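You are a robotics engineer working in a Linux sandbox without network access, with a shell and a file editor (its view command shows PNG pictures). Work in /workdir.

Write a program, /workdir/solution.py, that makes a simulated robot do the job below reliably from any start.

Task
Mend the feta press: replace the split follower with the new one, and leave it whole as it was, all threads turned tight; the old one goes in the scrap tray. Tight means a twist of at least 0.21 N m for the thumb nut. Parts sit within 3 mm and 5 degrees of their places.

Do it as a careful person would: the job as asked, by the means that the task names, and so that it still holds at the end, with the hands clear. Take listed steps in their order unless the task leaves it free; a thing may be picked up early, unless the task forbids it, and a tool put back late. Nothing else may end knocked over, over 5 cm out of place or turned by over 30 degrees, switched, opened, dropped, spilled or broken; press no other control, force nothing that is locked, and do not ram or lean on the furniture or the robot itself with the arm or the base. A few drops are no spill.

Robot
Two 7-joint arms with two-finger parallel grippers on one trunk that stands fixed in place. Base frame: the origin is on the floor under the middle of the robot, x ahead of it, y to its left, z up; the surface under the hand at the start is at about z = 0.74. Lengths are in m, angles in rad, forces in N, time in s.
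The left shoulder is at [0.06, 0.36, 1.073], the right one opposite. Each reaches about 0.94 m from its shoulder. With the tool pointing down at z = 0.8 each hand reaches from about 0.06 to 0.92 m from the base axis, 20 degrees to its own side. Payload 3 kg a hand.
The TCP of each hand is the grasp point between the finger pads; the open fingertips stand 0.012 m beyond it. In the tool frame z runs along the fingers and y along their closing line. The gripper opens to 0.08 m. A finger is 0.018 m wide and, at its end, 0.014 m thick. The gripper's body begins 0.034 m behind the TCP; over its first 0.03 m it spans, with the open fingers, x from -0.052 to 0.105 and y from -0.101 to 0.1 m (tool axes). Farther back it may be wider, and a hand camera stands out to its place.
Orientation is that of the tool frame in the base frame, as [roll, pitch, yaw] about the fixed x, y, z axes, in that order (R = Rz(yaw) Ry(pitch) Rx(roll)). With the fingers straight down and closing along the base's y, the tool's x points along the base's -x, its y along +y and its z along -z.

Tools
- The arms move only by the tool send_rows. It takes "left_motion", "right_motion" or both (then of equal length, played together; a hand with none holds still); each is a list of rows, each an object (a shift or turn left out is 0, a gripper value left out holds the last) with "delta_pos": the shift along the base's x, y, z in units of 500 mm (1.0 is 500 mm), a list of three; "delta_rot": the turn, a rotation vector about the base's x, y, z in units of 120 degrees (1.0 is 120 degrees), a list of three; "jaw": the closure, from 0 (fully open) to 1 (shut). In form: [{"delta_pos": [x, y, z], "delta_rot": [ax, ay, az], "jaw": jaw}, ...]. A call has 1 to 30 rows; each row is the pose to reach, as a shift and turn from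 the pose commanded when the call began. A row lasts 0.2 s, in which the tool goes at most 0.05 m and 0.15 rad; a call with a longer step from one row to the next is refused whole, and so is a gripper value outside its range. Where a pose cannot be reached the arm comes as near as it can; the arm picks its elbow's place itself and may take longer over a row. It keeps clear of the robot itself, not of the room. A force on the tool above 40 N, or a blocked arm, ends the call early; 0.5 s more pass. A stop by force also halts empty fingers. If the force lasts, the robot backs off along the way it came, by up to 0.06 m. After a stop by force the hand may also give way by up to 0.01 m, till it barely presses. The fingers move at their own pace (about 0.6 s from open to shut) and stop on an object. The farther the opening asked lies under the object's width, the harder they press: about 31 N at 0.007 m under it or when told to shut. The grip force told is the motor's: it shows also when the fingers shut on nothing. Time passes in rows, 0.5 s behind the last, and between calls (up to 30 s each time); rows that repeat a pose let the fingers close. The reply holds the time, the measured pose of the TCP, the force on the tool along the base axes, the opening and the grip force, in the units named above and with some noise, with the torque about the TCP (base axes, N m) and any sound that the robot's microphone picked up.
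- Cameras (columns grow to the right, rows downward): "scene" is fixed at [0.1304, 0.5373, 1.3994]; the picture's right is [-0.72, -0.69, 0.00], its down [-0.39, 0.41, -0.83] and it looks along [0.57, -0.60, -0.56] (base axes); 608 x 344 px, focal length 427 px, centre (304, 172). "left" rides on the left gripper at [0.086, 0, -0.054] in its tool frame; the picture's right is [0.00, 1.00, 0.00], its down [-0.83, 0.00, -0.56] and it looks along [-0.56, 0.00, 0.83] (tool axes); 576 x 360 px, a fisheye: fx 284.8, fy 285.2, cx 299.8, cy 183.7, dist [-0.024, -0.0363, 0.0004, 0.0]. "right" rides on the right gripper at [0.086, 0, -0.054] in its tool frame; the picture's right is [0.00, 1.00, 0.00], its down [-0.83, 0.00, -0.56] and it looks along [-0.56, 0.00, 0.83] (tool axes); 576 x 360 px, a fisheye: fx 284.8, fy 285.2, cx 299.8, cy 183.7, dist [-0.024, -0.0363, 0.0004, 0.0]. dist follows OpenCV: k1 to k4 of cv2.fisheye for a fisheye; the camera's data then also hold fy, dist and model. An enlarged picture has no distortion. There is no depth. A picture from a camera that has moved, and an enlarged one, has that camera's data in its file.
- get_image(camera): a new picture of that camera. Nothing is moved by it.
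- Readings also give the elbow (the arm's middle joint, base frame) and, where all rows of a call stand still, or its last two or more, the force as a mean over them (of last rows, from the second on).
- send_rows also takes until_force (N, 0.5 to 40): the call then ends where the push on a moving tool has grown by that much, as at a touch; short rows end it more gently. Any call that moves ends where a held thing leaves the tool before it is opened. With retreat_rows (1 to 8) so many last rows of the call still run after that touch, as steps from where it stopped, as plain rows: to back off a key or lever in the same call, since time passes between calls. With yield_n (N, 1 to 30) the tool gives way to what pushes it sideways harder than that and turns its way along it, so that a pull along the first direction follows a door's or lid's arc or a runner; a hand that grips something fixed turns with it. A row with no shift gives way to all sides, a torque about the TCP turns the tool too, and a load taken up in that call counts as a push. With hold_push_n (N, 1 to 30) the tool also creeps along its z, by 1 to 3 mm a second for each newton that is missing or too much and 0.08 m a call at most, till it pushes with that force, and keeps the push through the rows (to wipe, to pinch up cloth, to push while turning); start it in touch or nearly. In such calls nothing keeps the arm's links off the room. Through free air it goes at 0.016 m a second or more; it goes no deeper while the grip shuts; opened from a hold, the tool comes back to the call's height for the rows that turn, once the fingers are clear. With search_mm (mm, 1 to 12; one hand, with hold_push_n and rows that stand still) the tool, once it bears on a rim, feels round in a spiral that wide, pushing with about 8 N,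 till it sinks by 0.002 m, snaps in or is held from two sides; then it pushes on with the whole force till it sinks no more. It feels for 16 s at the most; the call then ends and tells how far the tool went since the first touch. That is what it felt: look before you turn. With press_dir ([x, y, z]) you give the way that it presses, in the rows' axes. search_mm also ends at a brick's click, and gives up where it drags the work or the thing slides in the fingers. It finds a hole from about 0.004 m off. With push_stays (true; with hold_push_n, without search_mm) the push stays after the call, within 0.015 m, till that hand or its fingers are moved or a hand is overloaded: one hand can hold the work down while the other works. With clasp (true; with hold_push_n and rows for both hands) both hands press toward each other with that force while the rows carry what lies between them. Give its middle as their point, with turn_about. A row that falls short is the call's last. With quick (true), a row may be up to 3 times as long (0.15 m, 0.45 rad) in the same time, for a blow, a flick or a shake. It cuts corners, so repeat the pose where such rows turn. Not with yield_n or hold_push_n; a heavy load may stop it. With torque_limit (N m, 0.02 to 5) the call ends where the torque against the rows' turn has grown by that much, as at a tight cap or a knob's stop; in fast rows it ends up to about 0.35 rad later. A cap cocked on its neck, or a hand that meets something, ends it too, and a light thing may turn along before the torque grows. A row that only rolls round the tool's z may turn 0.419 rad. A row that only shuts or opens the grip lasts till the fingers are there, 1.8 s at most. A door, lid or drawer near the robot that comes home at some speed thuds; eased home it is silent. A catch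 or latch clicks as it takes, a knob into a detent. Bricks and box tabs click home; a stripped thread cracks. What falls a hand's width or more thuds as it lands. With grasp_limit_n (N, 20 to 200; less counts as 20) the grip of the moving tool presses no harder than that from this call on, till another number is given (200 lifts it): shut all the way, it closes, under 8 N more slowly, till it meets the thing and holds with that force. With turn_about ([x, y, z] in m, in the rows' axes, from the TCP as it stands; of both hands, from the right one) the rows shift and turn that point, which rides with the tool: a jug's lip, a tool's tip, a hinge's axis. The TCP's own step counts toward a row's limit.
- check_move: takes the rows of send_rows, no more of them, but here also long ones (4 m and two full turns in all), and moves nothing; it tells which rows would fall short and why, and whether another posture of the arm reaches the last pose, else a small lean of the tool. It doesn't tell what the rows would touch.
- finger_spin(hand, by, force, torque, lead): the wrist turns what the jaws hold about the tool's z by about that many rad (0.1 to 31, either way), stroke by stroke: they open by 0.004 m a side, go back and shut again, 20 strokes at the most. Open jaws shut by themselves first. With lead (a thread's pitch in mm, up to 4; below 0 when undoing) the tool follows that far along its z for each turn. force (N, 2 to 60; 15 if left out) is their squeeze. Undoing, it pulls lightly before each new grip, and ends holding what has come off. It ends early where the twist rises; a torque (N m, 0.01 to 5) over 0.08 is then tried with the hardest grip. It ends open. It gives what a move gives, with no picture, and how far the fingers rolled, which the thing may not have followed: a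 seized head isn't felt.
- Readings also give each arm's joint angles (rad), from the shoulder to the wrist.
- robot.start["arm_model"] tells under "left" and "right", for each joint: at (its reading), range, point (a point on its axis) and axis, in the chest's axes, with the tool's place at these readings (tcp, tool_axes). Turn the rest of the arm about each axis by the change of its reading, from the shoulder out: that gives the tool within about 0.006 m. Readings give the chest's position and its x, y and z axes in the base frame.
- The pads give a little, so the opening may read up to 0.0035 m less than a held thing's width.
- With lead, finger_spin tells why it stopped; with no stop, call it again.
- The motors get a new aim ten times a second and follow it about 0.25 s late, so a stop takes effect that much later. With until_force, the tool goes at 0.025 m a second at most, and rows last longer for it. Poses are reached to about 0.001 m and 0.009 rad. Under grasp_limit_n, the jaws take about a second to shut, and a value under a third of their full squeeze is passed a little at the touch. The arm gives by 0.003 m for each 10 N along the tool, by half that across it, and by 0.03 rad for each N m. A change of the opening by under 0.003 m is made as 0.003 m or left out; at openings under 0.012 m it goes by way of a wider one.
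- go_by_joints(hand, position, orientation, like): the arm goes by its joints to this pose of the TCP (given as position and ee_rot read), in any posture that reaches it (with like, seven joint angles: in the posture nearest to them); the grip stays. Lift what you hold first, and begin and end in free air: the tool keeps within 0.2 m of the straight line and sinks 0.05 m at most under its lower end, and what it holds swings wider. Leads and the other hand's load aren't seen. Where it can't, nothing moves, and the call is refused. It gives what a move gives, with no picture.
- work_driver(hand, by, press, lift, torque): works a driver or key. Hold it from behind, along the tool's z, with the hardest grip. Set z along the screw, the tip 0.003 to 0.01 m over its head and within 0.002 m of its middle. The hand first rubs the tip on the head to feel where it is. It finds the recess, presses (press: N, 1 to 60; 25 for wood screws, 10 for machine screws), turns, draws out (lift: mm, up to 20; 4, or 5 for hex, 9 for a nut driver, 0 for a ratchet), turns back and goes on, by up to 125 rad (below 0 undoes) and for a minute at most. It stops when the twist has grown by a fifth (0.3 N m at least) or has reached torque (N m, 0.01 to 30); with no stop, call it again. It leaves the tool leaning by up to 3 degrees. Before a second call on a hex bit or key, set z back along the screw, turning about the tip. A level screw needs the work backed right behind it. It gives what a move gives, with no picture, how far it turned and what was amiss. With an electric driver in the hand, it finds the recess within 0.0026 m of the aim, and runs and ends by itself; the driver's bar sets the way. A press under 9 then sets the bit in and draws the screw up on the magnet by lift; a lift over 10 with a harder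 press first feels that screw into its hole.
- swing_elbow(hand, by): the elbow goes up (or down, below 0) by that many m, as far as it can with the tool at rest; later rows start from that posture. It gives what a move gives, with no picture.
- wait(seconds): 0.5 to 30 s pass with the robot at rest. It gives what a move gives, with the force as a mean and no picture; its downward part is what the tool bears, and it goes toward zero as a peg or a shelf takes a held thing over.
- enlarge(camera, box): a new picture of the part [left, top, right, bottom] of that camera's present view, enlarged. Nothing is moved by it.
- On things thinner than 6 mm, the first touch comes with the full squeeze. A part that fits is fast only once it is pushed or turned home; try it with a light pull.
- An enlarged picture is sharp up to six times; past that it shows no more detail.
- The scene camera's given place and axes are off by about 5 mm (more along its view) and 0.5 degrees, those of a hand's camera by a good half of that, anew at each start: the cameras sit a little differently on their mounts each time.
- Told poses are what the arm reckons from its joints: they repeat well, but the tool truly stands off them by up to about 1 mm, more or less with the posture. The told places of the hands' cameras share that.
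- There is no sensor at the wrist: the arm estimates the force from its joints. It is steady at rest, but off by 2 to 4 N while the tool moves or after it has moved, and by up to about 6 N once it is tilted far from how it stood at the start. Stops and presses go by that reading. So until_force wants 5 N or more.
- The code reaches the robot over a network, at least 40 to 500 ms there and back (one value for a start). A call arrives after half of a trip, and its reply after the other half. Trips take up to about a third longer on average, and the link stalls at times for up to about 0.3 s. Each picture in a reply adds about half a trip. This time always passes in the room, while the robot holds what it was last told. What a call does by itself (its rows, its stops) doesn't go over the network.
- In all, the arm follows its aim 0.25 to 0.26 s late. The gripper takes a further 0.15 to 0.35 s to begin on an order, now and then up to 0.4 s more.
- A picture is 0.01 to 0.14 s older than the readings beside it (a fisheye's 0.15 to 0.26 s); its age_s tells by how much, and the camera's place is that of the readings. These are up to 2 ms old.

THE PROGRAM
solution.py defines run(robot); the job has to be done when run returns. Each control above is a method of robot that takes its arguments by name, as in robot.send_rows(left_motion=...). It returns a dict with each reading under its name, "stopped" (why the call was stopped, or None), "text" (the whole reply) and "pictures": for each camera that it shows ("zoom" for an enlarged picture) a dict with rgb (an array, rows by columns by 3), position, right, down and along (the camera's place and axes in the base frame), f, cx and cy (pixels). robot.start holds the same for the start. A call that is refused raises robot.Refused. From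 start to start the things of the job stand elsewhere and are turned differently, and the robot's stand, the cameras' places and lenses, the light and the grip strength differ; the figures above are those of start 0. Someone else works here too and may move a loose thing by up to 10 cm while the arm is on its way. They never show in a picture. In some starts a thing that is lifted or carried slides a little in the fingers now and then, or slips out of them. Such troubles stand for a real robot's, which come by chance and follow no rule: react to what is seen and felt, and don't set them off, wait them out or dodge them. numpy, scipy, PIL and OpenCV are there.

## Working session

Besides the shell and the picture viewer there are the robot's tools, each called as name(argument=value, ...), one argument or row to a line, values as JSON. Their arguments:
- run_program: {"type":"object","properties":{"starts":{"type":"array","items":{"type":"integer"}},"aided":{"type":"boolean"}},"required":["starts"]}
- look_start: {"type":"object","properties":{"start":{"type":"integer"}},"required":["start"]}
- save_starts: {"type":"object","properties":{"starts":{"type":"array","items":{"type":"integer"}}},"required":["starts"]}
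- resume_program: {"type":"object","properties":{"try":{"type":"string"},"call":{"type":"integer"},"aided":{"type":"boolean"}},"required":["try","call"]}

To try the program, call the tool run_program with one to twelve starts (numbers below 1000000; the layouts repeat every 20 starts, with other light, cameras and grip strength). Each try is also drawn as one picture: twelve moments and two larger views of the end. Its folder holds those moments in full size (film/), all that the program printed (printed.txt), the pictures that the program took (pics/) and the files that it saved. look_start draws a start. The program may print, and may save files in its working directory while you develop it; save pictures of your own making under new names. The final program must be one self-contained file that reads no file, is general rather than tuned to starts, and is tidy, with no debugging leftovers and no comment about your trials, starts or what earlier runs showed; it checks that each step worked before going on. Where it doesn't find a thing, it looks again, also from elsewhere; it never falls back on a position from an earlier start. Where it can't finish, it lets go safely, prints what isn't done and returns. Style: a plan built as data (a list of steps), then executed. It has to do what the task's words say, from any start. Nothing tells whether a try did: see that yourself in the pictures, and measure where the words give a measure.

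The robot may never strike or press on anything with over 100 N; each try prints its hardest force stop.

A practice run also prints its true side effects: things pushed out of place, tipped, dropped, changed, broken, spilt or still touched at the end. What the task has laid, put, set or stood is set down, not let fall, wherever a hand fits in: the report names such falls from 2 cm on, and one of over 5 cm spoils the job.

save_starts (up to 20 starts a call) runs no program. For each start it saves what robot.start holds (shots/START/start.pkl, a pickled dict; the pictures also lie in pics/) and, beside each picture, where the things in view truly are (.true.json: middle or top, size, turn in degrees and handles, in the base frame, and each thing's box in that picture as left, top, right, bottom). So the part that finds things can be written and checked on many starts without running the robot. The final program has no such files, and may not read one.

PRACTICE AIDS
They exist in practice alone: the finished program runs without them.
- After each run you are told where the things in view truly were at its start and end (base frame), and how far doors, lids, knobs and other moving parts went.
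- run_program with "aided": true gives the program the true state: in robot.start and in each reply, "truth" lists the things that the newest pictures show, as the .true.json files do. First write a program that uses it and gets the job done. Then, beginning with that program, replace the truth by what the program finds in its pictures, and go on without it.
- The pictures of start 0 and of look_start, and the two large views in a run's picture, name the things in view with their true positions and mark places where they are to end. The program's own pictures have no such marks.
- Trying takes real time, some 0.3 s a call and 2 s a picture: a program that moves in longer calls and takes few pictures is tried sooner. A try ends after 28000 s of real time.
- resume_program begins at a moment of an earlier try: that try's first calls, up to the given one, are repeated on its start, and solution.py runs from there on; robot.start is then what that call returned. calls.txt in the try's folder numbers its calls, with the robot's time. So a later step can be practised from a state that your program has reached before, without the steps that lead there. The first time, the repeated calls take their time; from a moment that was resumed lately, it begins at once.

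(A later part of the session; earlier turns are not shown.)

```bash
cd /workdir/runs; cut -c1-140 011_start12/log.txt
```

```text
start t13 aim 63.6 hand 63.6 nut -83.0 rel 12 w46.1 g 0.0 T [0.21, 0.15, -0.28] F [2.7, 1.4, 2.4] [0.595, 0.236, 0.903] [([0.604, 0.161], -8
grip t15 aim 63.6 hand 63.6 nut -83.0 rel 12 w31.0 g 36.7 T [0.14, 0.19, -0.26] F [2.9, 1.9, 1.7] [0.595, 0.236, 0.903] [([0.604, 0.161], -8
undo t17 aim 65.3 hand 65.3 nut -83.0 rel 13 w30.6 g 36.7 T [0.18, 0.23, -0.24] F [3.6, 2.9, 1.9] [0.595, 0.236, 0.903] [([0.604, 0.161], -8
undo t18 aim 67.0 hand 67.1 nut -83.0 rel 15 w30.2 g 35.2 T [0.15, 0.07, -0.32] F [2.3, 2.2, 1.1] [0.595, 0.236, 0.903] [([0.604, 0.161], -8
undo t20 aim 68.8 hand 68.7 nut -83.0 rel 17 w30.2 g 34.0 T [0.02, -0.08, -0.25] F [-2.3, 4.3, 1.9] [0.595, 0.236, 0.903] [([0.604, 0.161], 
undo t21 aim 70.5 hand 70.5 nut -83.0 rel 18 w29.9 g 33.6 T [-0.09, 0.0, -0.12] F [-1.6, 4.0, 1.9] [0.595, 0.236, 0.903] [([0.604, 0.161], -
undo t22 aim 72.2 hand 72.4 nut -83.0 rel 20 w29.5 g 31.9 T [0.08, 0.17, -0.21] F [-1.0, 4.1, 1.6] [0.595, 0.236, 0.903] [([0.604, 0.161], -
undo t24 aim 73.9 hand 73.9 nut -83.0 rel 22 w29.2 g 31.7 T [0.09, 0.18, -0.29] F [2.4, 1.4, 0.0] [0.595, 0.236, 0.903] [([0.604, 0.161], -8
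undo t25 aim 75.6 hand 74.9 nut -82.0 rel 22 w29.2 g 31.1 T [0.07, 0.01, -0.51] F [2.0, 1.5, 0.0] [0.595, 0.236, 0.903] [([0.604, 0.161], -8
undo t26 aim 77.4 hand 76.8 nut -80.0 rel 22 w29.2 g 31.2 T [0.13, -0.08, -0.59] F [-0.5, 3.8, 1.4] [0.595, 0.236, 0.903] [([0.604, 0.161], 
undo t28 aim 79.1 hand 78.4 nut -79.0 rel 22 w29.2 g 30.8 T [0.02, 0.24, -0.47] F [2.7, 3.2, 1.0] [0.595, 0.236, 0.903] [([0.604, 0.161], -8
undo t29 aim 80.8 hand 80.2 nut -77.0 rel 22 w29.2 g 31.1 T [-0.2, 0.03, -0.58] F [-3.4, 3.8, 3.9] [0.595, 0.236, 0.903] [([0.604, 0.161], -
undo t30 aim 82.5 hand 81.9 nut -76.0 rel 23 w29.2 g 31.2 T [-0.16, 0.12, -0.59] F [0.8, 3.0, 2.3] [0.595, 0.236, 0.903] [([0.604, 0.161], -
undo t32 aim 84.2 hand 83.8 nut -74.0 rel 23 w29.2 g 31.5 T [-0.08, -0.23, -0.48] F [-2.6, 4.5, 3.1] [0.595, 0.236, 0.903] [([0.604, 0.161],
undo t33 aim 86.0 hand 85.7 nut -72.0 rel 23 w29.2 g 31.4 T [-0.09, 0.03, -0.52] F [-2.1, 4.9, 3.1] [0.595, 0.236, 0.903] [([0.604, 0.161], 
undo t35 aim 87.7 hand 87.3 nut -70.0 rel 22 w29.2 g 31.5 T [-0.18, -0.01, -0.42] F [0.7, 3.2, 2.5] [0.595, 0.236, 0.903] [([0.604, 0.161], 
undo t36 aim 94.5 hand 94.4 nut -63.0 rel 22 w29.2 g 31.2 T [-0.04, -0.07, -0.3] F [0.5, 2.5, 1.9] [0.595, 0.236, 0.903] [([0.604, 0.161], -
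undo t37 aim 101.4 hand 101.2 nut -56.0 rel 22 w29.2 g 31.1 T [0.01, -0.19, -0.39] F [-2.2, 5.3, 2.3] [0.595, 0.236, 0.903] [([0.604, 0.161]
undo t39 aim 108.3 hand 108.3 nut -49.0 rel 22 w29.2 g 31.6 T [0.25, -0.15, -0.27] F [-2.2, 2.5, 2.3] [0.595, 0.236, 0.903] [([0.604, 0.161]
undo t40 aim 115.2 hand 114.9 nut -42.0 rel 22 w29.2 g 31.3 T [0.22, -0.18, -0.27] F [-3.1, 2.9, 1.8] [0.595, 0.236, 0.903] [([0.604, 0.161]
undo t42 aim 122.1 hand 122.1 nut -35.0 rel 22 w29.2 g 31.5 T [-0.17, -0.1, -0.34] F [-3.0, 3.7, 1.4] [0.595, 0.236, 0.903] [([0.604, 0.161]
undo t43 aim 128.9 hand 129.1 nut -28.0 rel 22 w29.2 g 31.5 T [-0.01, -0.34, -0.22] F [-3.3, 3.6, 0.9] [0.595, 0.236, 0.903] [([0.604, 0.161
undo t44 aim 135.8 hand 135.7 nut -22.0 rel 23 w29.2 g 31.3 T [0.09, -0.07, -0.32] F [-1.6, 3.8, 0.6] [0.595, 0.236, 0.903] [([0.604, 0.161]
undo t46 aim 142.7 hand 142.5 nut -15.0 rel 22 w29.2 g 31.2 T [0.27, -0.19, -0.43] F [-3.2, 0.6, 3.1] [0.595, 0.236, 0.903] [([0.604, 0.161]
undo t47 aim 149.6 hand 149.3 nut -8.0 rel 22 w29.2 g 30.5 T [0.19, -0.18, -0.21] F [-3.5, 1.5, 2.0] [0.595, 0.236, 0.903] [([0.604, 0.161],
undo t48 aim 156.4 hand 156.2 nut -1.0 rel 22 w29.2 g 31.5 T [0.17, -0.25, -0.2] F [-3.0, -1.0, 1.8] [0.595, 0.236, 0.903] [([0.604, 0.161],
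undo t50 aim 163.3 hand 163.4 nut 6.0 rel 22 w29.2 g 31.5 T [0.22, 0.03, -0.3] F [-3.8, 1.1, 3.6] [0.595, 0.236, 0.903] [([0.604, 0.161], -8
undo t51 aim 170.2 hand 170.1 nut 13.0 rel 22 w29.2 g 31.5 T [0.1, -0.1, -0.14] F [-3.6, 1.1, 3.9] [0.595, 0.236, 0.903] [([0.604, 0.161], -
undo t52 aim 177.1 hand 177.3 nut 20.0 rel 22 w29.2 g 31.5 T [0.22, 0.18, -0.19] F [0.5, -0.4, 1.6] [0.595, 0.236, 0.903] [([0.604, 0.161], 
undo t54 aim -176.1 hand -176.1 nut 27.0 rel 22 w29.2 g 31.2 T [-0.06, -0.07, -0.37] F [-0.7, -0.8, 1.2] [0.595, 0.236, 0.903] [([0.604, 0.1
open t56 aim -176.1 hand -176.1 nut 27.0 rel 22 w43.2 g 0.0 T [0.12, 0.04, -0.13] F [1.4, 1.5, 1.2] [0.595, 0.236, 0.903] [([0.605, 0.161], 
grip t58 aim -176.1 hand -176.1 nut 26.0 rel 23 w29.2 g 36.6 T [0.12, 0.04, -0.14] F [2.0, 1.7, 1.0] [0.595, 0.236, 0.903] [([0.605, 0.161],
do t59 aim 177.1 hand 177.1 nut 20.0 rel 22 w29.2 g 36.5 T [0.17, 0.23, -0.29] F [1.9, 1.5, 0.3] [0.595, 0.236, 0.903] [([0.605, 0.161], -83
do t61 aim 170.2 hand 170.5 nut 13.0 rel 23 w29.2 g 37.6 T [-0.04, -0.15, -0.21] F [0.4, 0.9, 0.9] [0.595, 0.236, 0.903] [([0.605, 0.161], -
do t62 aim 163.3 hand 163.4 nut 6.0 rel 22 w29.2 g 36.9 T [-0.04, 0.0, -0.27] F [1.1, 2.7, 1.3] [0.595, 0.236, 0.903] [([0.605, 0.161], -83.
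do t63 aim 156.4 hand 156.5 nut -1.0 rel 22 w29.2 g 37.0 T [-0.1, 0.24, -0.26] F [2.8, 1.8, 0.7] [0.595, 0.236, 0.903] [([0.605, 0.161], -83
do t65 aim 149.6 hand 149.8 nut -8.0 rel 23 w29.2 g 37.2 T [0.11, 0.11, -0.26] F [3.7, 3.0, 1.1] [0.595, 0.236, 0.903] [([0.605, 0.161], -83
do t66 aim 142.7 hand 142.9 nut -14.0 rel 22 w29.2 g 37.0 T [-0.04, 0.09, -0.14] F [2.2, 1.7, 0.9] [0.595, 0.236, 0.903] [([0.605, 0.161], -
do t68 aim 135.8 hand 135.7 nut -22.0 rel 23 w29.2 g 36.7 T [0.0, -0.1, -0.3] F [0.7, 3.3, 1.6] [0.595, 0.236, 0.903] [([0.605, 0.161], -83.
do t69 aim 128.9 hand 129.0 nut -28.0 rel 22 w29.2 g 36.4 T [-0.03, -0.11, -0.28] F [1.9, 0.9, 1.9] [0.595, 0.236, 0.903] [([0.605, 0.161], 
do t70 aim 122.1 hand 122.1 nut -35.0 rel 22 w29.2 g 37.5 T [0.01, -0.11, -0.3] F [1.0, 3.1, 1.6] [0.595, 0.236, 0.903] [([0.605, 0.161], -8
do t72 aim 115.2 hand 115.4 nut -42.0 rel 22 w29.2 g 36.9 T [-0.18, -0.1, -0.17] F [1.6, 3.3, 0.2] [0.595, 0.236, 0.903] [([0.605, 0.161], -
do t73 aim 112.9 hand 113.3 nut -44.0 rel 22 w29.2 g 37.5 T [-0.01, -0.15, -0.18] F [0.7, 1.7, 0.7] [0.595, 0.236, 0.903] [([0.605, 0.161], 
do t74 aim 110.6 hand 110.8 nut -47.0 rel 23 w29.2 g 37.4 T [-0.02, -0.17, -0.21] F [0.6, 3.2, 1.5] [0.595, 0.236, 0.903] [([0.605, 0.161], 
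do t76 aim 108.3 hand 108.4 nut -49.0 rel 22 w29.2 g 37.2 T [-0.01, -0.06, -0.28] F [0.3, 3.1, 1.5] [0.595, 0.236, 0.903] [([0.605, 0.161], 
do t77 aim 106.0 hand 106.1 nut -51.0 rel 22 w29.2 g 37.2 T [-0.16, -0.09, -0.24] F [1.3, 2.6, 1.1] [0.595, 0.236, 0.903] [([0.605, 0.161], 
do t79 aim 103.7 hand 104.0 nut -53.0 rel 22 w29.2 g 37.3 T [0.15, -0.03, -0.29] F [1.9, 1.5, 1.9] [0.595, 0.236, 0.903] [([0.605, 0.161], -
do t80 aim 101.4 hand 101.8 nut -56.0 rel 23 w29.2 g 37.0 T [0.19, -0.15, -0.24] F [1.6, 1.0, 2.2] [0.595, 0.236, 0.903] [([0.605, 0.161], -
do t81 aim 99.1 hand 99.2 nut -58.0 rel 22 w29.2 g 36.7 T [-0.01, 0.07, -0.22] F [2.5, 1.1, 2.3] [0.595, 0.236, 0.903] [([0.605, 0.161], -83
do t83 aim 96.8 hand 97.2 nut -60.0 rel 22 w29.2 g 37.3 T [0.07, 0.02, -0.22] F [2.1, 1.4, 2.5] [0.595, 0.236, 0.903] [([0.605, 0.161], -83.
do t84 aim 94.5 hand 94.7 nut -63.0 rel 23 w29.2 g 37.6 T [0.16, 0.08, -0.09] F [3.5, 1.5, 2.4] [0.595, 0.236, 0.903] [([0.605, 0.161], -83.
do t86 aim 92.3 hand 92.6 nut -65.0 rel 23 w29.2 g 36.9 T [0.02, -0.01, -0.19] F [2.9, 2.9, 2.2] [0.595, 0.236, 0.903] [([0.605, 0.161], -83
do t87 aim 90.0 hand 90.4 nut -67.0 rel 22 w29.2 g 36.9 T [0.14, 0.07, -0.15] F [2.3, 2.4, 2.3] [0.595, 0.236, 0.903] [([0.605, 0.161], -83.
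do t88 aim 87.7 hand 88.2 nut -69.0 rel 22 w29.2 g 37.1 T [0.08, 0.16, -0.11] F [3.0, 2.7, 2.6] [0.595, 0.236, 0.903] [([0.605, 0.161], -83.
do t90 aim 85.4 hand 86.0 nut -71.0 rel 22 w29.2 g 37.2 T [-0.07, 0.1, -0.24] F [3.2, 2.4, 1.8] [0.595, 0.236, 0.903] [([0.605, 0.161], -83.
do t91 aim 83.1 hand 83.6 nut -74.0 rel 23 w29.2 g 37.2 T [-0.06, 0.05, 0.0] F [2.9, 2.0, 1.4] [0.595, 0.236, 0.903] [([0.605, 0.161], -83.0
do t92 aim 80.8 hand 81.3 nut -76.0 rel 22 w29.2 g 37.1 T [-0.06, 0.26, 0.08] F [3.4, 3.4, 1.4] [0.595, 0.236, 0.903] [([0.605, 0.161], -83.
do t94 aim 78.5 hand 78.9 nut -78.0 rel 22 w29.2 g 37.0 T [-0.27, 0.09, 0.1] F [2.2, 3.4, 1.0] [0.595, 0.236, 0.903] [([0.605, 0.161], -83.0
do t95 aim 76.2 hand 76.9 nut -80.0 rel 22 w29.2 g 37.1 T [-0.08, 0.11, 0.1] F [2.1, 3.4, 1.8] [0.595, 0.236, 0.903] [([0.605, 0.161], -83.0
do t96 aim 73.9 hand 74.5 nut -83.0 rel 22 w29.2 g 37.2 T [-0.03, 0.04, 0.12] F [2.2, 3.5, 0.8] [0.595, 0.236, 0.903] [([0.605, 0.161], -83.
do t98 aim 71.6 hand 73.3 nut -83.0 rel 21 w29.2 g 37.1 T [-0.14, 0.15, 0.38] F [2.7, 3.6, 1.5] [0.595, 0.236, 0.903] [([0.605, 0.161], -83.
do t99 aim 69.3 hand 70.8 nut -83.0 rel 19 w29.5 g 37.0 T [-0.12, 0.01, 0.32] F [1.2, 2.8, 1.9] [0.595, 0.236, 0.903] [([0.605, 0.161], -83.
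do t101 aim 67.0 hand 68.3 nut -83.0 rel 16 w30.2 g 37.0 T [0.13, -0.04, 0.41] F [2.5, 3.1, 2.2] [0.595, 0.236, 0.903] [([0.605, 0.161], -83
do t102 aim 64.8 hand 65.9 nut -83.0 rel 14 w30.6 g 37.4 T [-0.12, 0.0, 0.37] F [0.4, 2.0, 2.5] [0.595, 0.236, 0.903] [([0.605, 0.161], -83.
do t103 aim 62.5 hand 63.4 nut -83.0 rel 11 w31.0 g 37.0 T [0.02, -0.12, 0.28] F [0.3, 2.8, 1.7] [0.595, 0.236, 0.903] [([0.605, 0.161], -83
do t105 aim 60.2 hand 61.3 nut -83.0 rel 9 w31.0 g 36.7 T [0.02, -0.08, 0.25] F [0.5, 2.5, 2.3] [0.595, 0.236, 0.903] [([0.605, 0.161], -83.
do t106 aim 57.9 hand 59.0 nut -83.0 rel 7 w31.3 g 37.2 T [0.12, -0.03, 0.04] F [1.9, 2.5, 1.7] [0.596, 0.236, 0.903] [([0.605, 0.161], -83.
do t108 aim 55.6 hand 56.5 nut -83.0 rel 4 w31.3 g 37.6 T [0.11, -0.14, 0.03] F [1.6, 1.3, 1.5] [0.596, 0.236, 0.903] [([0.605, 0.161], -83.
do t109 aim 53.3 hand 54.0 nut -83.0 rel 2 w31.3 g 37.6 T [-0.12, -0.08, -0.09] F [2.6, 2.8, 0.8] [0.596, 0.236, 0.903] [([0.605, 0.161], -8
do t110 aim 51.0 hand 51.9 nut -83.0 rel 45 w31.3 g 37.5 T [0.08, -0.06, 0.14] F [1.5, 1.7, 0.5] [0.596, 0.236, 0.903] [([0.605, 0.161], -83
do t112 aim 48.7 hand 49.2 nut -83.0 rel 42 w31.3 g 36.7 T [-0.13, -0.15, -0.04] F [0.7, 2.4, 1.3] [0.596, 0.236, 0.903] [([0.605, 0.161], -
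do t113 aim 46.4 hand 47.0 nut -83.0 rel 40 w31.3 g 37.0 T [-0.06, -0.15, 0.0] F [1.0, 3.0, 0.1] [0.596, 0.236, 0.903] [([0.605, 0.161], -83
do t114 aim 44.1 hand 44.8 nut -83.0 rel 38 w31.3 g 37.2 T [-0.06, -0.06, -0.13] F [1.1, 1.9, 0.1] [0.596, 0.236, 0.903] [([0.605, 0.161], -
do t116 aim 41.8 hand 42.3 nut -83.0 rel 35 w31.0 g 37.0 T [-0.1, -0.09, -0.22] F [0.8, 2.1, 0.3] [0.596, 0.236, 0.903] [([0.605, 0.161], -8
do t117 aim 39.5 hand 39.8 nut -83.0 rel 33 w30.6 g 36.9 T [-0.03, -0.18, -0.25] F [0.8, 2.4, 0.5] [0.596, 0.236, 0.903] [([0.605, 0.161], -
do t118 aim 37.3 hand 37.5 nut -83.0 rel 31 w30.2 g 37.1 T [-0.07, -0.23, -0.24] F [0.3, 2.1, 0.0] [0.596, 0.236, 0.903] [([0.605, 0.161], -
do t120 aim 35.0 hand 35.3 nut -83.0 rel 28 w30.2 g 37.1 T [0.03, -0.04, -0.34] F [1.0, 2.2, 1.0] [0.596, 0.236, 0.903] [([0.605, 0.161], -8
do t121 aim 32.7 hand 32.7 nut -83.0 rel 26 w29.5 g 37.3 T [-0.06, 0.07, -0.48] F [1.0, 2.6, 2.3] [0.596, 0.236, 0.903] [([0.605, 0.161], -8
do t122 aim 30.4 hand 30.3 nut -83.0 rel 23 w29.2 g 36.6 T [0.01, -0.02, -0.44] F [2.3, 2.7, 1.6] [0.596, 0.236, 0.903] [([0.605, 0.161], -8
do t124 aim 28.1 hand 29.1 nut -83.0 rel 22 w29.2 g 37.4 T [0.11, 0.03, 0.15] F [2.8, 2.2, 2.3] [0.596, 0.236, 0.903] [([0.605, 0.161], -83.
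do t125 aim 25.8 hand 27.3 nut -83.0 rel 20 w29.5 g 36.9 T [0.11, 0.01, 0.54] F [2.1, 2.3, 1.2] [0.596, 0.236, 0.903] [([0.605, 0.161], -83.
do t127 aim 23.5 hand 25.0 nut -83.0 rel 18 w29.9 g 37.3 T [-0.04, 0.11, 0.51] F [1.9, 2.1, 1.7] [0.596, 0.236, 0.903] [([0.605, 0.161], -83
do t128 aim 21.2 hand 22.5 nut -83.0 rel 16 w30.2 g 37.8 T [0.03, 0.07, 0.26] F [2.7, 1.9, 2.1] [0.596, 0.236, 0.903] [([0.605, 0.161], -83.
do t129 aim 18.9 hand 20.1 nut -83.0 rel 13 w30.6 g 36.5 T [-0.08, -0.03, 0.19] F [1.5, 0.7, 2.7] [0.596, 0.236, 0.903] [([0.605, 0.161], -8
do t131 aim 16.6 hand 17.8 nut -83.0 rel 11 w31.0 g 36.7 T [0.07, -0.17, 0.29] F [0.8, 0.3, 2.0] [0.596, 0.236, 0.903] [([0.605, 0.161], -83
do t132 aim 14.3 hand 15.5 nut -83.0 rel 8 w31.0 g 37.1 T [0.18, 0.09, 0.21] F [4.0, -0.9, 0.6] [0.596, 0.236, 0.903] [([0.605, 0.161], -83.
do t133 aim 12.0 hand 13.0 nut -83.0 rel 6 w31.3 g 36.9 T [-0.18, -0.08, 0.13] F [1.9, 2.0, 0.9] [0.596, 0.236, 0.903] [([0.605, 0.161], -83
do t135 aim 9.8 hand 10.6 nut -83.0 rel 4 w31.3 g 36.7 T [0.17, -0.02, 0.17] F [1.0, 1.7, -0.7] [0.596, 0.236, 0.903] [([0.605, 0.161], -83.
do t136 aim 7.5 hand 8.1 nut -83.0 rel 1 w31.3 g 36.3 T [-0.05, -0.01, 0.09] F [1.5, 3.4, 0.3] [0.596, 0.236, 0.903] [([0.605, 0.161], -83.0
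do t138 aim 5.2 hand 5.7 nut -83.0 rel 44 w31.7 g 36.8 T [-0.09, -0.07, 0.04] F [2.1, 2.8, -0.7] [0.596, 0.236, 0.903] [([0.605, 0.161], -83
do t139 aim 2.9 hand 3.4 nut -83.0 rel 41 w31.3 g 36.5 T [-0.06, -0.1, -0.01] F [1.7, 2.8, -0.5] [0.596, 0.236, 0.903] [([0.605, 0.161], -83
do t140 aim 0.6 hand 1.3 nut -83.0 rel 39 w31.3 g 36.8 T [-0.21, -0.04, -0.18] F [1.1, 4.4, 0.2] [0.596, 0.236, 0.903] [([0.605, 0.161], -83
open t142 aim 0.6 hand 0.7 nut -83.0 rel 39 w43.2 g 0.1 T [-0.22, -0.05, -0.38] F [0.9, 4.9, 0.1] [0.596, 0.236, 0.903] [([0.605, 0.161], -8
grip t144 aim 0.6 hand 0.7 nut -83.0 rel 39 w31.3 g 36.9 T [-0.22, -0.05, -0.39] F [1.0, 4.8, 0.1] [0.596, 0.236, 0.903] [([0.605, 0.161], -
undo t146 aim 2.9 hand 2.5 nut -81.0 rel 38 w31.3 g 37.2 T [-0.01, -0.3, -0.72] F [0.7, 5.1, 0.3] [0.596, 0.236, 0.903] [([0.605, 0.161], -8
undo t147 aim 5.2 hand 4.8 nut -79.0 rel 39 w31.3 g 37.4 T [-0.15, -0.19, -0.51] F [2.0, 4.7, 0.8] [0.596, 0.236, 0.903] [([0.605, 0.161], -
undo t148 aim 7.5 hand 7.0 nut -77.0 rel 39 w31.3 g 36.9 T [-0.4, -0.14, -0.62] F [1.4, 5.3, 0.5] [0.596, 0.236, 0.903] [([0.605, 0.161], -8
undo t150 aim 9.8 hand 9.4 nut -74.0 rel 38 w31.3 g 37.2 T [-0.08, 0.02, -0.51] F [1.4, 3.8, 1.1] [0.596, 0.236, 0.903] [([0.605, 0.161], -8
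undo t151 aim 12.0 hand 11.8 nut -72.0 rel 39 w31.3 g 37.0 T [-0.07, -0.09, -0.6] F [0.9, 2.9, 0.3] [0.596, 0.236, 0.903] [([0.605, 0.161], 
undo t152 aim 14.3 hand 14.0 nut -70.0 rel 39 w31.3 g 37.2 T [-0.2, -0.15, -0.52] F [1.8, 3.0, -0.1] [0.596, 0.236, 0.903] [([0.605, 0.161],
undo t154 aim 16.6 hand 16.6 nut -67.0 rel 39 w31.3 g 37.1 T [0.14, 0.02, -0.51] F [1.3, 3.4, 0.9] [0.596, 0.236, 0.903] [([0.605, 0.161], -
undo t155 aim 18.9 hand 18.8 nut -65.0 rel 39 w31.3 g 36.8 T [-0.09, 0.19, -0.58] F [1.7, 3.4, 1.5] [0.596, 0.236, 0.903] [([0.605, 0.161], 
undo t156 aim 21.2 hand 21.1 nut -63.0 rel 39 w31.3 g 37.7 T [-0.15, 0.03, -0.49] F [1.0, 4.0, 0.6] [0.596, 0.236, 0.903] [([0.605, 0.161], 
undo t158 aim 23.5 hand 23.5 nut -60.0 rel 38 w31.3 g 37.6 T [0.12, 0.01, -0.48] F [0.7, 2.3, 1.6] [0.596, 0.236, 0.903] [([0.605, 0.161], -
undo t159 aim 25.8 hand 25.7 nut -58.0 rel 39 w31.3 g 37.4 T [0.08, -0.11, -0.51] F [0.9, 2.1, 1.5] [0.596, 0.236, 0.903] [([0.605, 0.161], 
undo t160 aim 28.1 hand 28.0 nut -56.0 rel 39 w31.3 g 37.5 T [0.22, -0.19, -0.45] F [0.9, 1.1, 2.7] [0.596, 0.236, 0.903] [([0.605, 0.161], 
undo t162 aim 30.4 hand 30.6 nut -53.0 rel 39 w31.3 g 37.0 T [0.15, -0.03, -0.24] F [0.1, 2.1, 2.3] [0.596, 0.236, 0.903] [([0.605, 0.161], 
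undo t163 aim 32.7 hand 32.9 nut -51.0 rel 39 w31.3 g 37.4 T [0.01, -0.1, -0.3] F [0.2, 1.9, 1.4] [0.596, 0.236, 0.903] [([0.605, 0.161], -8
undo t165 aim 35.0 hand 34.8 nut -49.0 rel 39 w31.3 g 37.0 T [-0.05, -0.09, -0.37] F [1.5, 2.6, 1.1] [0.596, 0.236, 0.903] [([0.605, 0.161],
undo t166 aim 37.3 hand 37.1 nut -47.0 rel 39 w31.3 g 37.1 T [-0.01, -0.1, -0.27] F [1.0, 3.1, 0.6] [0.596, 0.236, 0.903] [([0.605, 0.161], 
undo t167 aim 39.5 hand 39.8 nut -44.0 rel 39 w31.3 g 36.5 T [0.01, -0.2, -0.44] F [0.6, 2.4, 0.2] [0.596, 0.236, 0.903] [([0.605, 0.161], -
undo t169 aim 41.8 hand 41.8 nut -42.0 rel 39 w31.3 g 36.5 T [0.05, -0.19, -0.47] F [-0.7, 2.6, -0.4] [0.596, 0.236, 0.903] [([0.605, 0.161]
undo t170 aim 44.1 hand 44.1 nut -40.0 rel 39 w31.3 g 37.2 T [0.04, -0.08, -0.36] F [0.7, 2.8, -0.2] [0.596, 0.236, 0.903] [([0.605, 0.161],
undo t172 aim 46.4 hand 46.2 nut -38.0 rel 39 w31.3 g 37.3 T [-0.07, -0.06, -0.28] F [1.5, 3.6, -0.1] [0.596, 0.236, 0.903] [([0.605, 0.161]
undo t173 aim 48.7 hand 48.5 nut -35.0 rel 39 w31.3 g 37.4 T [-0.02, -0.24, -0.37] F [0.3, 3.3, 0.3] [0.596, 0.236, 0.903] [([0.605, 0.161],
undo t174 aim 51.0 hand 51.1 nut -33.0 rel 39 w31.3 g 36.4 T [0.08, 0.02, -0.43] F [1.2, 2.8, 1.6] [0.596, 0.236, 0.903] [([0.605, 0.161], -
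undo t176 aim 53.3 hand 53.3 nut -31.0 rel 39 w31.3 g 36.7 T [0.08, -0.05, -0.31] F [1.7, 2.3, 3.0] [0.596, 0.236, 0.903] [([0.605, 0.161], 
undo t177 aim 55.6 hand 55.6 nut -28.0 rel 39 w31.3 g 37.0 T [0.04, -0.12, -0.5] F [1.6, 2.1, 2.1] [0.596, 0.236, 0.903] [([0.605, 0.161], -
undo t178 aim 57.9 hand 57.8 nut -26.0 rel 39 w31.3 g 37.1 T [0.01, -0.02, -0.44] F [1.6, 2.4, 1.9] [0.596, 0.236, 0.903] [([0.605, 0.161], 
open t180 aim 57.9 hand 57.8 nut -26.0 rel 39 w43.2 g 0.0 T [0.01, -0.01, -0.41] F [1.5, 2.5, 2.0] [0.596, 0.236, 0.903] [([0.605, 0.161], -
```

```bash
cd /workdir/runs; for s in 2 15; do echo == $s; awk '{print $1,$2,$4,$6,$8,$10,$11,$13,$17}' 011_start$s/log.txt | sed -n '1,18p;46,100p' | paste - - ; done
```

```text
== 2
start t11 52.0 52.0 -95.0 12 w46.0 0.0 -0.11]	grip t13 52.0 52.0 -95.0 12 w30.8 40.1 -0.03]
undo t14 53.7 53.6 -95.0 14 w30.6 39.8 -0.22]	undo t16 55.4 55.3 -95.0 15 w30.2 40.5 -0.06]
undo t17 57.1 57.0 -95.0 17 w30.0 40.5 -0.11]	undo t18 58.9 58.9 -95.0 19 w29.8 40.2 0.09]
undo t19 60.6 60.9 -95.0 21 w29.5 39.9 0.07]	undo t20 62.3 62.0 -95.0 22 w29.3 40.3 -0.07]
undo t21 64.0 63.4 -94.0 22 w29.3 39.6 -0.27]	undo t22 65.7 64.9 -92.0 22 w29.3 40.1 -0.28]
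undo t23 67.4 66.8 -90.0 22 w29.3 40.1 -0.34]	undo t24 69.2 68.7 -89.0 23 w29.3 40.6 -0.48]
undo t26 70.9 70.3 -87.0 22 w29.3 39.7 -0.53]	undo t27 72.6 72.0 -85.0 22 w29.3 40.5 -0.47]
undo t28 74.3 73.8 -84.0 23 w29.3 40.4 -0.42]	undo t29 76.0 75.4 -82.0 22 w29.3 39.8 -0.38]
undo t30 82.9 82.6 -75.0 23 w29.3 39.8 -0.2]	undo t31 89.8 89.7 -68.0 23 w29.3 39.7 -0.15]
do t63 94.4 94.6 -63.0 23 w29.5 24.1 -0.15]	do t64 92.1 92.1 -65.0 22 w29.5 24.0 -0.17]
do t65 89.8 89.8 -67.0 22 w29.5 23.7 0.02]	do t66 87.5 87.6 -70.0 23 w29.5 24.0 -0.11]
do t68 85.2 85.4 -72.0 22 w29.5 23.6 -0.14]	do t70 82.9 83.0 -74.0 22 w29.5 24.0 -0.09]
do t71 80.6 80.7 -77.0 23 w29.5 23.9 0.01]	do t72 78.3 78.6 -79.0 23 w29.5 24.0 0.03]
do t74 76.0 76.3 -81.0 22 w29.5 24.1 0.09]	do t75 73.8 74.0 -83.0 22 w29.5 23.6 0.15]
do t76 71.5 72.1 -85.0 22 w29.5 24.0 0.05]	do t77 69.2 69.6 -88.0 23 w29.5 24.3 0.12]
do t78 66.9 67.2 -90.0 22 w29.5 23.7 0.14]	do t79 64.6 65.2 -92.0 22 w29.5 24.3 0.08]
do t80 62.3 62.7 -94.0 22 w29.5 24.0 0.25]	do t81 60.0 60.9 -95.0 21 w29.5 25.0 0.39]
do t82 57.7 58.3 -95.0 18 w30.0 26.2 0.27]	do t84 55.4 55.9 -95.0 16 w30.2 24.7 0.16]
do t85 53.1 53.7 -95.0 14 w30.8 26.2 0.22]	do t86 50.8 51.7 -95.0 12 w31.0 27.4 0.19]
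do t88 48.5 49.1 -95.0 9 w31.2 24.3 0.12]	do t89 46.2 46.7 -95.0 7 w31.4 25.1 0.18]
do t90 44.0 44.6 -95.0 5 w31.5 25.9 0.11]	do t91 41.7 41.9 -95.0 2 w31.5 26.5 0.03]
do t92 39.4 39.6 -95.0 45 w31.5 26.2 0.11]	do t93 37.1 37.3 -95.0 42 w31.5 25.8 -0.15]
do t94 34.8 34.8 -95.0 40 w31.4 25.6 -0.26]	do t96 32.5 32.8 -95.0 38 w31.4 24.4 -0.14]
do t97 30.2 30.2 -95.0 35 w31.2 23.9 -0.1]	do t98 27.9 28.1 -95.0 33 w30.8 23.4 -0.1]
do t100 25.6 25.8 -95.0 31 w30.6 21.8 -0.07]	do t102 23.3 23.0 -95.0 28 w30.0 23.0 -0.18]
do t103 21.0 21.0 -95.0 26 w29.8 22.5 -0.23]	do t104 18.7 18.8 -95.0 24 w29.5 20.5 -0.17]
do t105 16.5 17.2 -95.0 22 w29.3 23.4 0.23]	do t106 14.2 15.0 -95.0 20 w29.6 24.2 0.23]
do t107 11.9 12.8 -95.0 18 w30.0 26.5 0.2]	do t109 9.6 10.4 -95.0 15 w30.2 23.5 -0.05]
do t110 7.3 7.9 -95.0 13 w30.8 24.7 0.17]	do t111 5.0 5.5 -95.0 11 w31.0 26.0 -0.07]
do t113 2.7 3.4 -95.0 8 w31.2 23.6 -0.01]	do t114 0.4 0.9 -95.0 6 w31.4 25.0 0.0]
do t115 -1.9 -1.3 -95.0 4 w31.4 24.9 0.01]	do t116 -4.2 -3.8 -95.0 1 w31.5 25.9 -0.18]
do t117 -6.5 -6.1 -95.0 44 w31.5 25.2 -0.19]	do t118 -8.8 -8.3 -95.0 42 w31.5 24.7 -0.03]
do t119 -11.0 -10.9 -95.0 39 w31.4 24.5 -0.17]	open t121 -11.0 -10.9 -95.0 39 w43.3 0.0 -0.26]
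grip t123 -11.0 -10.9 -95.0 39 w31.2 40.4 -0.25]	undo t124 -8.8 -9.5 -94.0 39 w31.2 40.2 -0.46]
undo t125 -6.5 -7.2 -91.0 39 w31.2 40.4 -0.51]	undo t126 -4.2 -4.9 -89.0 39 w31.2 40.0 -0.49]
undo t128 -1.9 -2.2 -86.0 39 w31.2 40.2 -0.5]	undo t129 0.4 -0.0 -84.0 39 w31.2 39.9 -0.27]
undo t130 2.7 2.4 -82.0 39 w31.2 39.8 -0.27]	
== 15
start t10 -173.2 -173.3 -104.0 21 w45.9 0.2 0.03]	grip t12 -173.2 -173.2 -104.0 21 w29.2 31.1 0.22]
undo t13 -171.5 -172.1 -104.0 22 w29.2 30.4 -0.11]	undo t14 -169.8 -170.4 -102.0 22 w29.2 31.0 -0.24]
undo t15 -168.1 -168.8 -101.0 22 w29.2 30.3 -0.23]	undo t16 -166.3 -167.2 -99.0 22 w29.2 30.9 -0.23]
undo t17 -164.6 -165.2 -97.0 22 w29.2 30.6 -0.25]	undo t18 -162.9 -163.7 -96.0 22 w29.2 31.1 -0.22]
undo t18 -161.2 -161.9 -94.0 22 w29.2 31.8 -0.23]	undo t19 -159.5 -159.9 -92.0 22 w29.2 30.8 -0.23]
undo t20 -157.7 -157.9 -90.0 22 w29.2 31.0 -0.23]	undo t21 -156.0 -156.4 -89.0 23 w29.2 31.1 -0.2]
undo t22 -154.3 -154.7 -87.0 22 w29.2 31.4 -0.14]	undo t23 -152.6 -152.9 -85.0 22 w29.2 31.3 -0.11]
undo t24 -150.9 -151.1 -84.0 23 w29.2 31.1 -0.11]	undo t25 -149.2 -149.3 -82.0 23 w29.2 30.9 -0.1]
undo t26 -142.3 -142.1 -75.0 23 w29.2 31.1 0.08]	undo t26 -135.4 -135.5 -68.0 22 w29.2 30.4 0.04]
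do t53 -130.8 -130.9 -63.0 22 w29.2 31.5 0.06]	do t54 -133.1 -133.0 -65.0 22 w29.2 30.8 0.05]
do t55 -135.4 -135.4 -68.0 23 w29.2 30.5 0.03]	do t56 -137.7 -137.8 -70.0 22 w29.2 30.9 -0.05]
do t57 -140.0 -139.8 -72.0 22 w29.2 31.5 0.0]	do t58 -142.3 -142.0 -74.0 22 w29.2 30.7 0.0]
do t59 -144.6 -144.6 -77.0 22 w29.2 31.1 0.03]	do t60 -146.9 -146.7 -79.0 22 w29.2 31.1 0.03]
do t60 -149.2 -149.1 -81.0 22 w29.2 31.2 0.04]	do t61 -151.4 -151.2 -84.0 23 w29.2 30.7 0.01]
do t62 -153.7 -153.6 -86.0 22 w29.2 31.0 0.1]	do t63 -156.0 -155.7 -88.0 22 w29.2 30.9 0.13]
do t64 -158.3 -157.9 -90.0 22 w29.2 31.5 0.23]	do t65 -160.6 -160.0 -92.0 22 w29.2 30.9 0.26]
do t66 -162.9 -162.4 -95.0 23 w29.2 31.2 0.26]	do t67 -165.2 -164.5 -97.0 23 w29.2 31.0 0.33]
do t68 -167.5 -166.8 -99.0 22 w29.2 30.6 0.33]	do t69 -169.8 -169.2 -102.0 23 w29.2 31.1 0.31]
do t70 -172.1 -171.3 -104.0 23 w29.2 31.1 0.24]	do t70 -174.4 -172.9 -104.0 21 w29.2 30.9 0.69]
do t71 -176.7 -175.4 -104.0 19 w29.9 31.2 0.67]	do t72 -178.9 -177.8 -104.0 16 w30.3 31.1 0.45]
do t73 178.8 179.6 -104.0 14 w30.6 31.2 0.49]	do t74 176.5 177.3 -104.0 11 w30.9 31.5 0.51]
do t75 174.2 175.2 -104.0 9 w30.9 31.0 0.58]	do t76 171.9 172.9 -104.0 7 w31.3 30.8 0.48]
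do t77 169.6 170.4 -104.0 4 w31.3 30.8 0.39]	do t78 167.3 168.0 -104.0 2 w31.6 31.0 0.44]
do t78 165.0 165.8 -104.0 45 w31.6 30.8 0.38]	do t79 162.7 163.4 -104.0 42 w31.6 30.8 0.37]
do t80 160.4 160.9 -104.0 40 w31.3 30.7 0.28]	do t81 158.1 158.6 -104.0 38 w31.3 31.1 0.29]
do t82 155.8 156.2 -104.0 35 w30.9 31.0 0.2]	do t83 153.6 154.1 -104.0 33 w30.9 31.0 0.03]
do t84 151.3 151.6 -104.0 31 w30.6 31.2 0.01]	do t85 149.0 149.4 -104.0 28 w30.3 31.1 -0.03]
do t86 146.7 146.9 -104.0 26 w29.9 31.3 -0.07]	do t86 144.4 144.2 -104.0 23 w29.2 31.5 -0.06]
do t87 142.1 143.2 -104.0 22 w29.2 30.3 0.53]	do t88 139.8 141.3 -104.0 20 w29.6 30.8 0.65]
do t89 137.5 138.8 -104.0 18 w29.9 31.3 0.61]	do t90 135.2 136.5 -104.0 16 w30.3 31.1 0.59]
do t91 132.9 133.9 -104.0 13 w30.6 31.3 0.5]	do t92 130.6 131.7 -104.0 11 w30.9 30.9 0.51]
do t93 128.3 129.4 -104.0 8 w30.9 31.0 0.51]	do t94 126.1 127.0 -104.0 6 w31.3 31.0 0.45]
do t95 123.8 124.6 -104.0 4 w31.3 30.5 0.5]	open t96 123.8 124.1 -104.0 3 w43.5 0.1 0.12]
grip t98 123.8 124.1 -104.0 3 w31.3 31.0 0.13]	undo t98 126.1 125.7 -104.0 5 w31.3 31.2 -0.14]
undo t99 128.3 128.3 -104.0 7 w31.3 31.1 -0.06]	undo t100 130.6 130.6 -104.0 10 w30.9 31.9 -0.07]
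undo t101 132.9 133.0 -104.0 12 w30.9 31.0 -0.04]	undo t102 135.2 135.1 -104.0 14 w30.6 31.0 0.01]
undo t103 137.5 137.3 -104.0 16 w30.3 31.6 0.04]	
```

```bash
cd /workdir/runs; awk '$1>=668 && $1<=1700' 010_start2/log.txt | grep -E "STEP|GAUGE|o0|WRING" | sed -E 's/e \[[^]]*\]//; s/STOP.*torque.*/TQ/; s/GAUGE [0-9]+_._//; s/ d \[[^]]*\] yaw [-0-9.]+//' | cut -c1-110 | awk 'NR<=60 || NR>215'
```

```text
 668.8  right_nut OK 0.83 [678.2, -49.3, 902.8] tilt 0.9  TRUE d[-0.7, -0.3, 0.8] tilt 0
 668.8 STEP run_down right nut
 670.4  right_nut OK 0.83 [678.1, -49.4, 902.9] tilt 0.8  TRUE d[-0.8, -0.5, 0.9] tilt 0
 673.4  right_nut OK 0.79 [678.5, -49.4, 902.4] tilt 0.5  TRUE d[-0.4, -0.5, 0.4] tilt 0
 678.9  right_nut OK 0.76 [679.4, -48.6, 902.8] tilt 0.8  TRUE d[0.3, 0.3, 0.8] tilt 0
 683.7   #439 r n10 o0 [679.0, -48.8, 915.2] y-0.42  F [0.6, 0.1, 1.4] Tz -0.25 w29.3 j7 1.20 
 687.0  right_nut OK 0.76 [679.5, -49.2, 901.6] tilt 0.7  TRUE d[0.4, -0.3, -0.4] tilt 0
 691.7   #443 r n10 o0 [679.1, -49.1, 915.4] y-0.43  F [-1.4, 2.6, -0.8] Tz -0.12 w29.3 j7 1.22 
 695.1  right_nut OK 0.77 [679.6, -49.3, 900.5] tilt 0.7  TRUE d[0.5, -0.3, -0.5] tilt 0
 699.8   #447 r n10 o0 [678.9, -49.3, 913.8] y-0.43  F [-4.6, -1.7, -0.3] Tz -0.13 w29.3 j7 1.21 
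 703.5  right_nut OK 0.77 [679.8, -49.7, 899.9] tilt 0.7  TRUE d[0.8, -0.7, -0.1] tilt 0
 709.2   #452 r n10 o0 [679.1, -49.4, 914.0] y-0.43  F [0.7, 1.9, 4.3] Tz -0.13 w29.3 j7 1.22 
 712.5  right_nut OK 0.76 [679.6, -49.4, 899.2] tilt 0.7  TRUE d[0.6, -0.5, 0.2] tilt 0
 717.2   #456 r n10 o0 [679.0, -49.7, 912.6] y-0.43  F [-4.9, -0.7, 1.9] Tz -0.15 w29.3 j7 1.21 
 720.7  right_nut OK 0.77 [679.7, -50.1, 898.1] tilt 0.6  TRUE d[0.6, -0.1, 0.1] tilt 0
 726.5   #461 r n10 o0 [679.7, -49.8, 910.9] y-0.43  F [-0.7, 2.1, 0.5] Tz -0.29 w29.3 j7 1.21 
 729.8  right_nut OK 0.76 [680.4, -50.5, 897.7] tilt 0.7  TRUE d[1.3, -0.6, -0.3] tilt 0
 734.5   #465 r n10 o0 [678.9, -50.0, 910.3] y-0.44  F [-0.7, 1.7, -1.8] Tz -0.18 w29.3 j7 1.22 
 737.9  right_nut OK 0.77 [679.9, -50.7, 896.5] tilt 0.7  TRUE d[0.9, -0.7, -0.5] tilt 0
 742.4   #469 r n10 o0 [679.0, -50.5, 910.0] y-0.43  F [1.6, 3.0, 1.5] Tz -0.1 w29.3 j7 1.22 
 745.9  right_nut OK 0.76 [679.5, -50.3, 895.9] tilt 0.7  TRUE d[0.4, 0.7, -0.1] tilt 0
 750.5 STEP put_on left nut
 762.5  left_nut OK 0.81 [483.2, 269.3, 740.4] tilt 0.4  TRUE d[-0.7, 0.3, 0.4] tilt 0
 765.5  left_nut OK 0.78 [483.2, 268.9, 740.4] tilt 0.6  TRUE d[-0.7, -0.1, 0.4] tilt 0
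 768.6   #485 l n0 o0 [483.5, 269.1, 754.4] y0.00  F [0.2, -0.4, 1.9] Tz -0.28 w29.3 j7 0.14 
 769.9  left_nut OK 0.71 [483.5, 268.9, 754.7] tilt 0.5 grip [-0.3, -0.2, 14.3] TRUE d[-0.5, -0.1, -0.3] tilt 
 775.6  left_stud OK 0.77 [698.9, 97.7, 907.0] tilt 0.0  
 775.6  left_nut OK 0.72 [702.2, 98.5, 928.4] tilt 0.6 grip [0.0, -0.3, 14.3] TRUE d[-0.8, -0.5, 0.4] tilt 0
 780.8  left_nut OK 0.72 [699.5, 97.4, 909.1] tilt 0.3 grip [-0.1, -0.2, 14.5] TRUE d[-0.4, -0.6, 0.1] tilt 0
 789.9  left_nut OK 0.84 [697.2, 98.1, 902.9] tilt 1.0  TRUE d[-0.7, -0.9, 0.9] tilt 0
 789.9 STEP run_down left nut
 791.6  left_nut OK 0.82 [697.3, 98.1, 902.9] tilt 0.9  TRUE d[-0.6, -0.9, 0.9] tilt 0
 794.6  left_nut OK 0.78 [697.5, 98.0, 902.4] tilt 0.5  TRUE d[-0.5, -1.0, 0.4] tilt 0
 798.0  left_nut OK 0.74 [697.3, 97.2, 902.7] tilt 0.8  TRUE d[-0.6, -1.7, 0.7] tilt 0
 804.8   #514 l n10 o0 [699.0, 98.6, 916.0] y3.12  F [3.4, 1.9, 0.1] Tz -0.12 w29.3 j7 -2.55 
 808.3  left_nut OK 0.76 [697.0, 97.7, 901.7] tilt 0.7  TRUE d[-0.9, -1.2, -0.3] tilt 0
 813.0   #518 l n10 o0 [698.1, 99.1, 914.9] y2.89  F [2.7, 1.3, 0.0] Tz -0.09 w29.3 j7 -2.76 
 816.7  left_nut OK 0.74 [696.0, 99.2, 901.3] tilt 0.9  TRUE d[-1.0, 0.2, 0.3] tilt 0
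 821.4   #522 l n10 o0 [696.7, 99.6, 914.1] y2.86  F [3.8, 0.6, 1.1] Tz -0.17 w29.3 j7 -2.78 
 824.6  left_nut OK 0.75 [694.7, 98.6, 900.1] tilt 0.7  TRUE d[-1.3, -1.4, 0.1] tilt 0
 829.1   #526 l n10 o0 [695.7, 99.9, 913.5] y2.86  F [0.4, 3.2, 0.4] Tz -0.13 w29.3 j7 -2.78 
 832.4  left_nut OK 0.74 [692.9, 99.8, 899.0] tilt 0.9  TRUE d[-1.0, -0.2, 0.0] tilt 0
 839.3   #532 l n10 o0 [693.6, 100.9, 912.1] y2.85  F [3.8, 1.1, 0.3] Tz -0.3 w29.3 j7 -2.79 
 842.8  left_nut OK 0.75 [691.5, 99.9, 898.9] tilt 0.7  TRUE d[-1.4, -1.0, 0.9] tilt 0
 847.6   #536 l n10 o0 [692.8, 101.3, 912.3] y2.86  F [3.8, 2.6, 0.4] Tz -0.24 w29.3 j7 -2.78 
 850.7  left_nut OK 0.74 [689.9, 100.7, 897.9] tilt 0.8  TRUE d[-1.0, -1.3, -0.1] tilt 0
 856.5   #541 l n10 o0 [690.2, 102.2, 911.3] y2.85  F [0.5, 3.2, -0.3] Tz -0.24 w29.3 j7 -2.78 
 859.8  left_nut OK 0.75 [687.1, 101.3, 897.6] tilt 0.7  TRUE d[-0.8, -1.7, 0.6] tilt 0
 864.5   #545 l n10 o0 [687.8, 103.0, 910.5] y2.85  F [2.7, 3.0, -0.1] Tz -0.19 w29.3 j7 -2.79 
 868.0  left_nut OK 0.74 [684.6, 101.0, 896.9] tilt 0.9  TRUE d[-1.3, -2.0, 0.9] tilt 0
 872.7   #549 l n10 o0 [685.2, 104.0, 909.9] y2.85  F [1.4, 4.2, -0.7] Tz -0.18 w29.3 j7 -2.77 
 876.4  left_nut OK 0.72 [682.0, 104.3, 895.3] tilt 0.8  TRUE d[-0.9, -0.6, 0.3] tilt 0
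 878.0 STEP recover
 880.5 STEP run_down left nut
 883.6  left_nut OK 0.83 [681.8, 104.4, 896.1] tilt 1.0  TRUE d[-1.1, -0.6, 1.1] tilt 0
 886.6  left_nut OK 0.75 [682.3, 104.1, 895.5] tilt 0.6  TRUE d[-0.6, -0.9, 0.5] tilt 0
 890.9  left_nut OK 0.75 [682.3, 103.3, 896.0] tilt 0.7  TRUE d[-0.6, -1.6, 1.0] tilt 0
 894.5 STEP tighten left nut
 899.3  left_nut OK 0.84 [682.1, 104.3, 896.2] tilt 0.8  TRUE d[-0.8, -0.7, 1.2] tilt 0
 902.3  left_nut OK 0.78 [682.3, 104.2, 895.4] tilt 0.6  TRUE d[-0.6, -0.8, 0.4] tilt 0
1659.7  right_nut OK 0.77 [671.2, -40.5, 896.4] tilt 0.8  TRUE d[0.2, -1.4, 0.4] tilt 0
1662.6  right_nut OK 0.74 [672.0, -40.7, 897.0] tilt 0.8  TRUE d[1.0, -1.6, 1.0] tilt 0
1667.3   #1227 r n17 o0 [670.7, -40.4, 911.2] y1.21  F [-2.4, 0.1, 0.1] Tz 0.08 w30.0 j7 -1.09 TQ
1669.5  right_nut OK 0.77 [670.7, -39.8, 896.8] tilt 0.8  TRUE d[-0.3, -0.7, 0.8] tilt 0
1672.4  right_nut OK 0.74 [671.5, -40.1, 897.0] tilt 0.9  TRUE d[0.5, -1.0, 1.0] tilt 0
1677.9   #1237 r n17 o0 [671.4, -39.7, 911.1] y1.82  F [-0.8, 2.4, 1.8] Tz -0.14 w31.4 j7 -1.65 TQ
1680.4  right_nut OK 0.79 [671.0, -39.8, 896.5] tilt 0.7  TRUE d[0.1, -0.8, 0.5] tilt 0
1685.4  right_nut OK 0.75 [671.6, -41.2, 897.1] tilt 0.9  TRUE d[0.6, -2.1, 1.1] tilt 0
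1689.9   #1248 r n17 o0 [671.6, -41.2, 911.4] y1.85  F [1.1, 2.1, -0.5] Tz 0.1 w31.2 j7 -1.69 TQ
1692.4  right_nut OK 0.79 [670.4, -40.0, 897.1] tilt 0.6  TRUE d[-0.6, -0.9, 1.1] tilt 0
1696.4  right_nut OK 0.73 [670.9, -39.6, 896.9] tilt 0.8  TRUE d[-0.1, -0.5, 0.9] tilt 0
```

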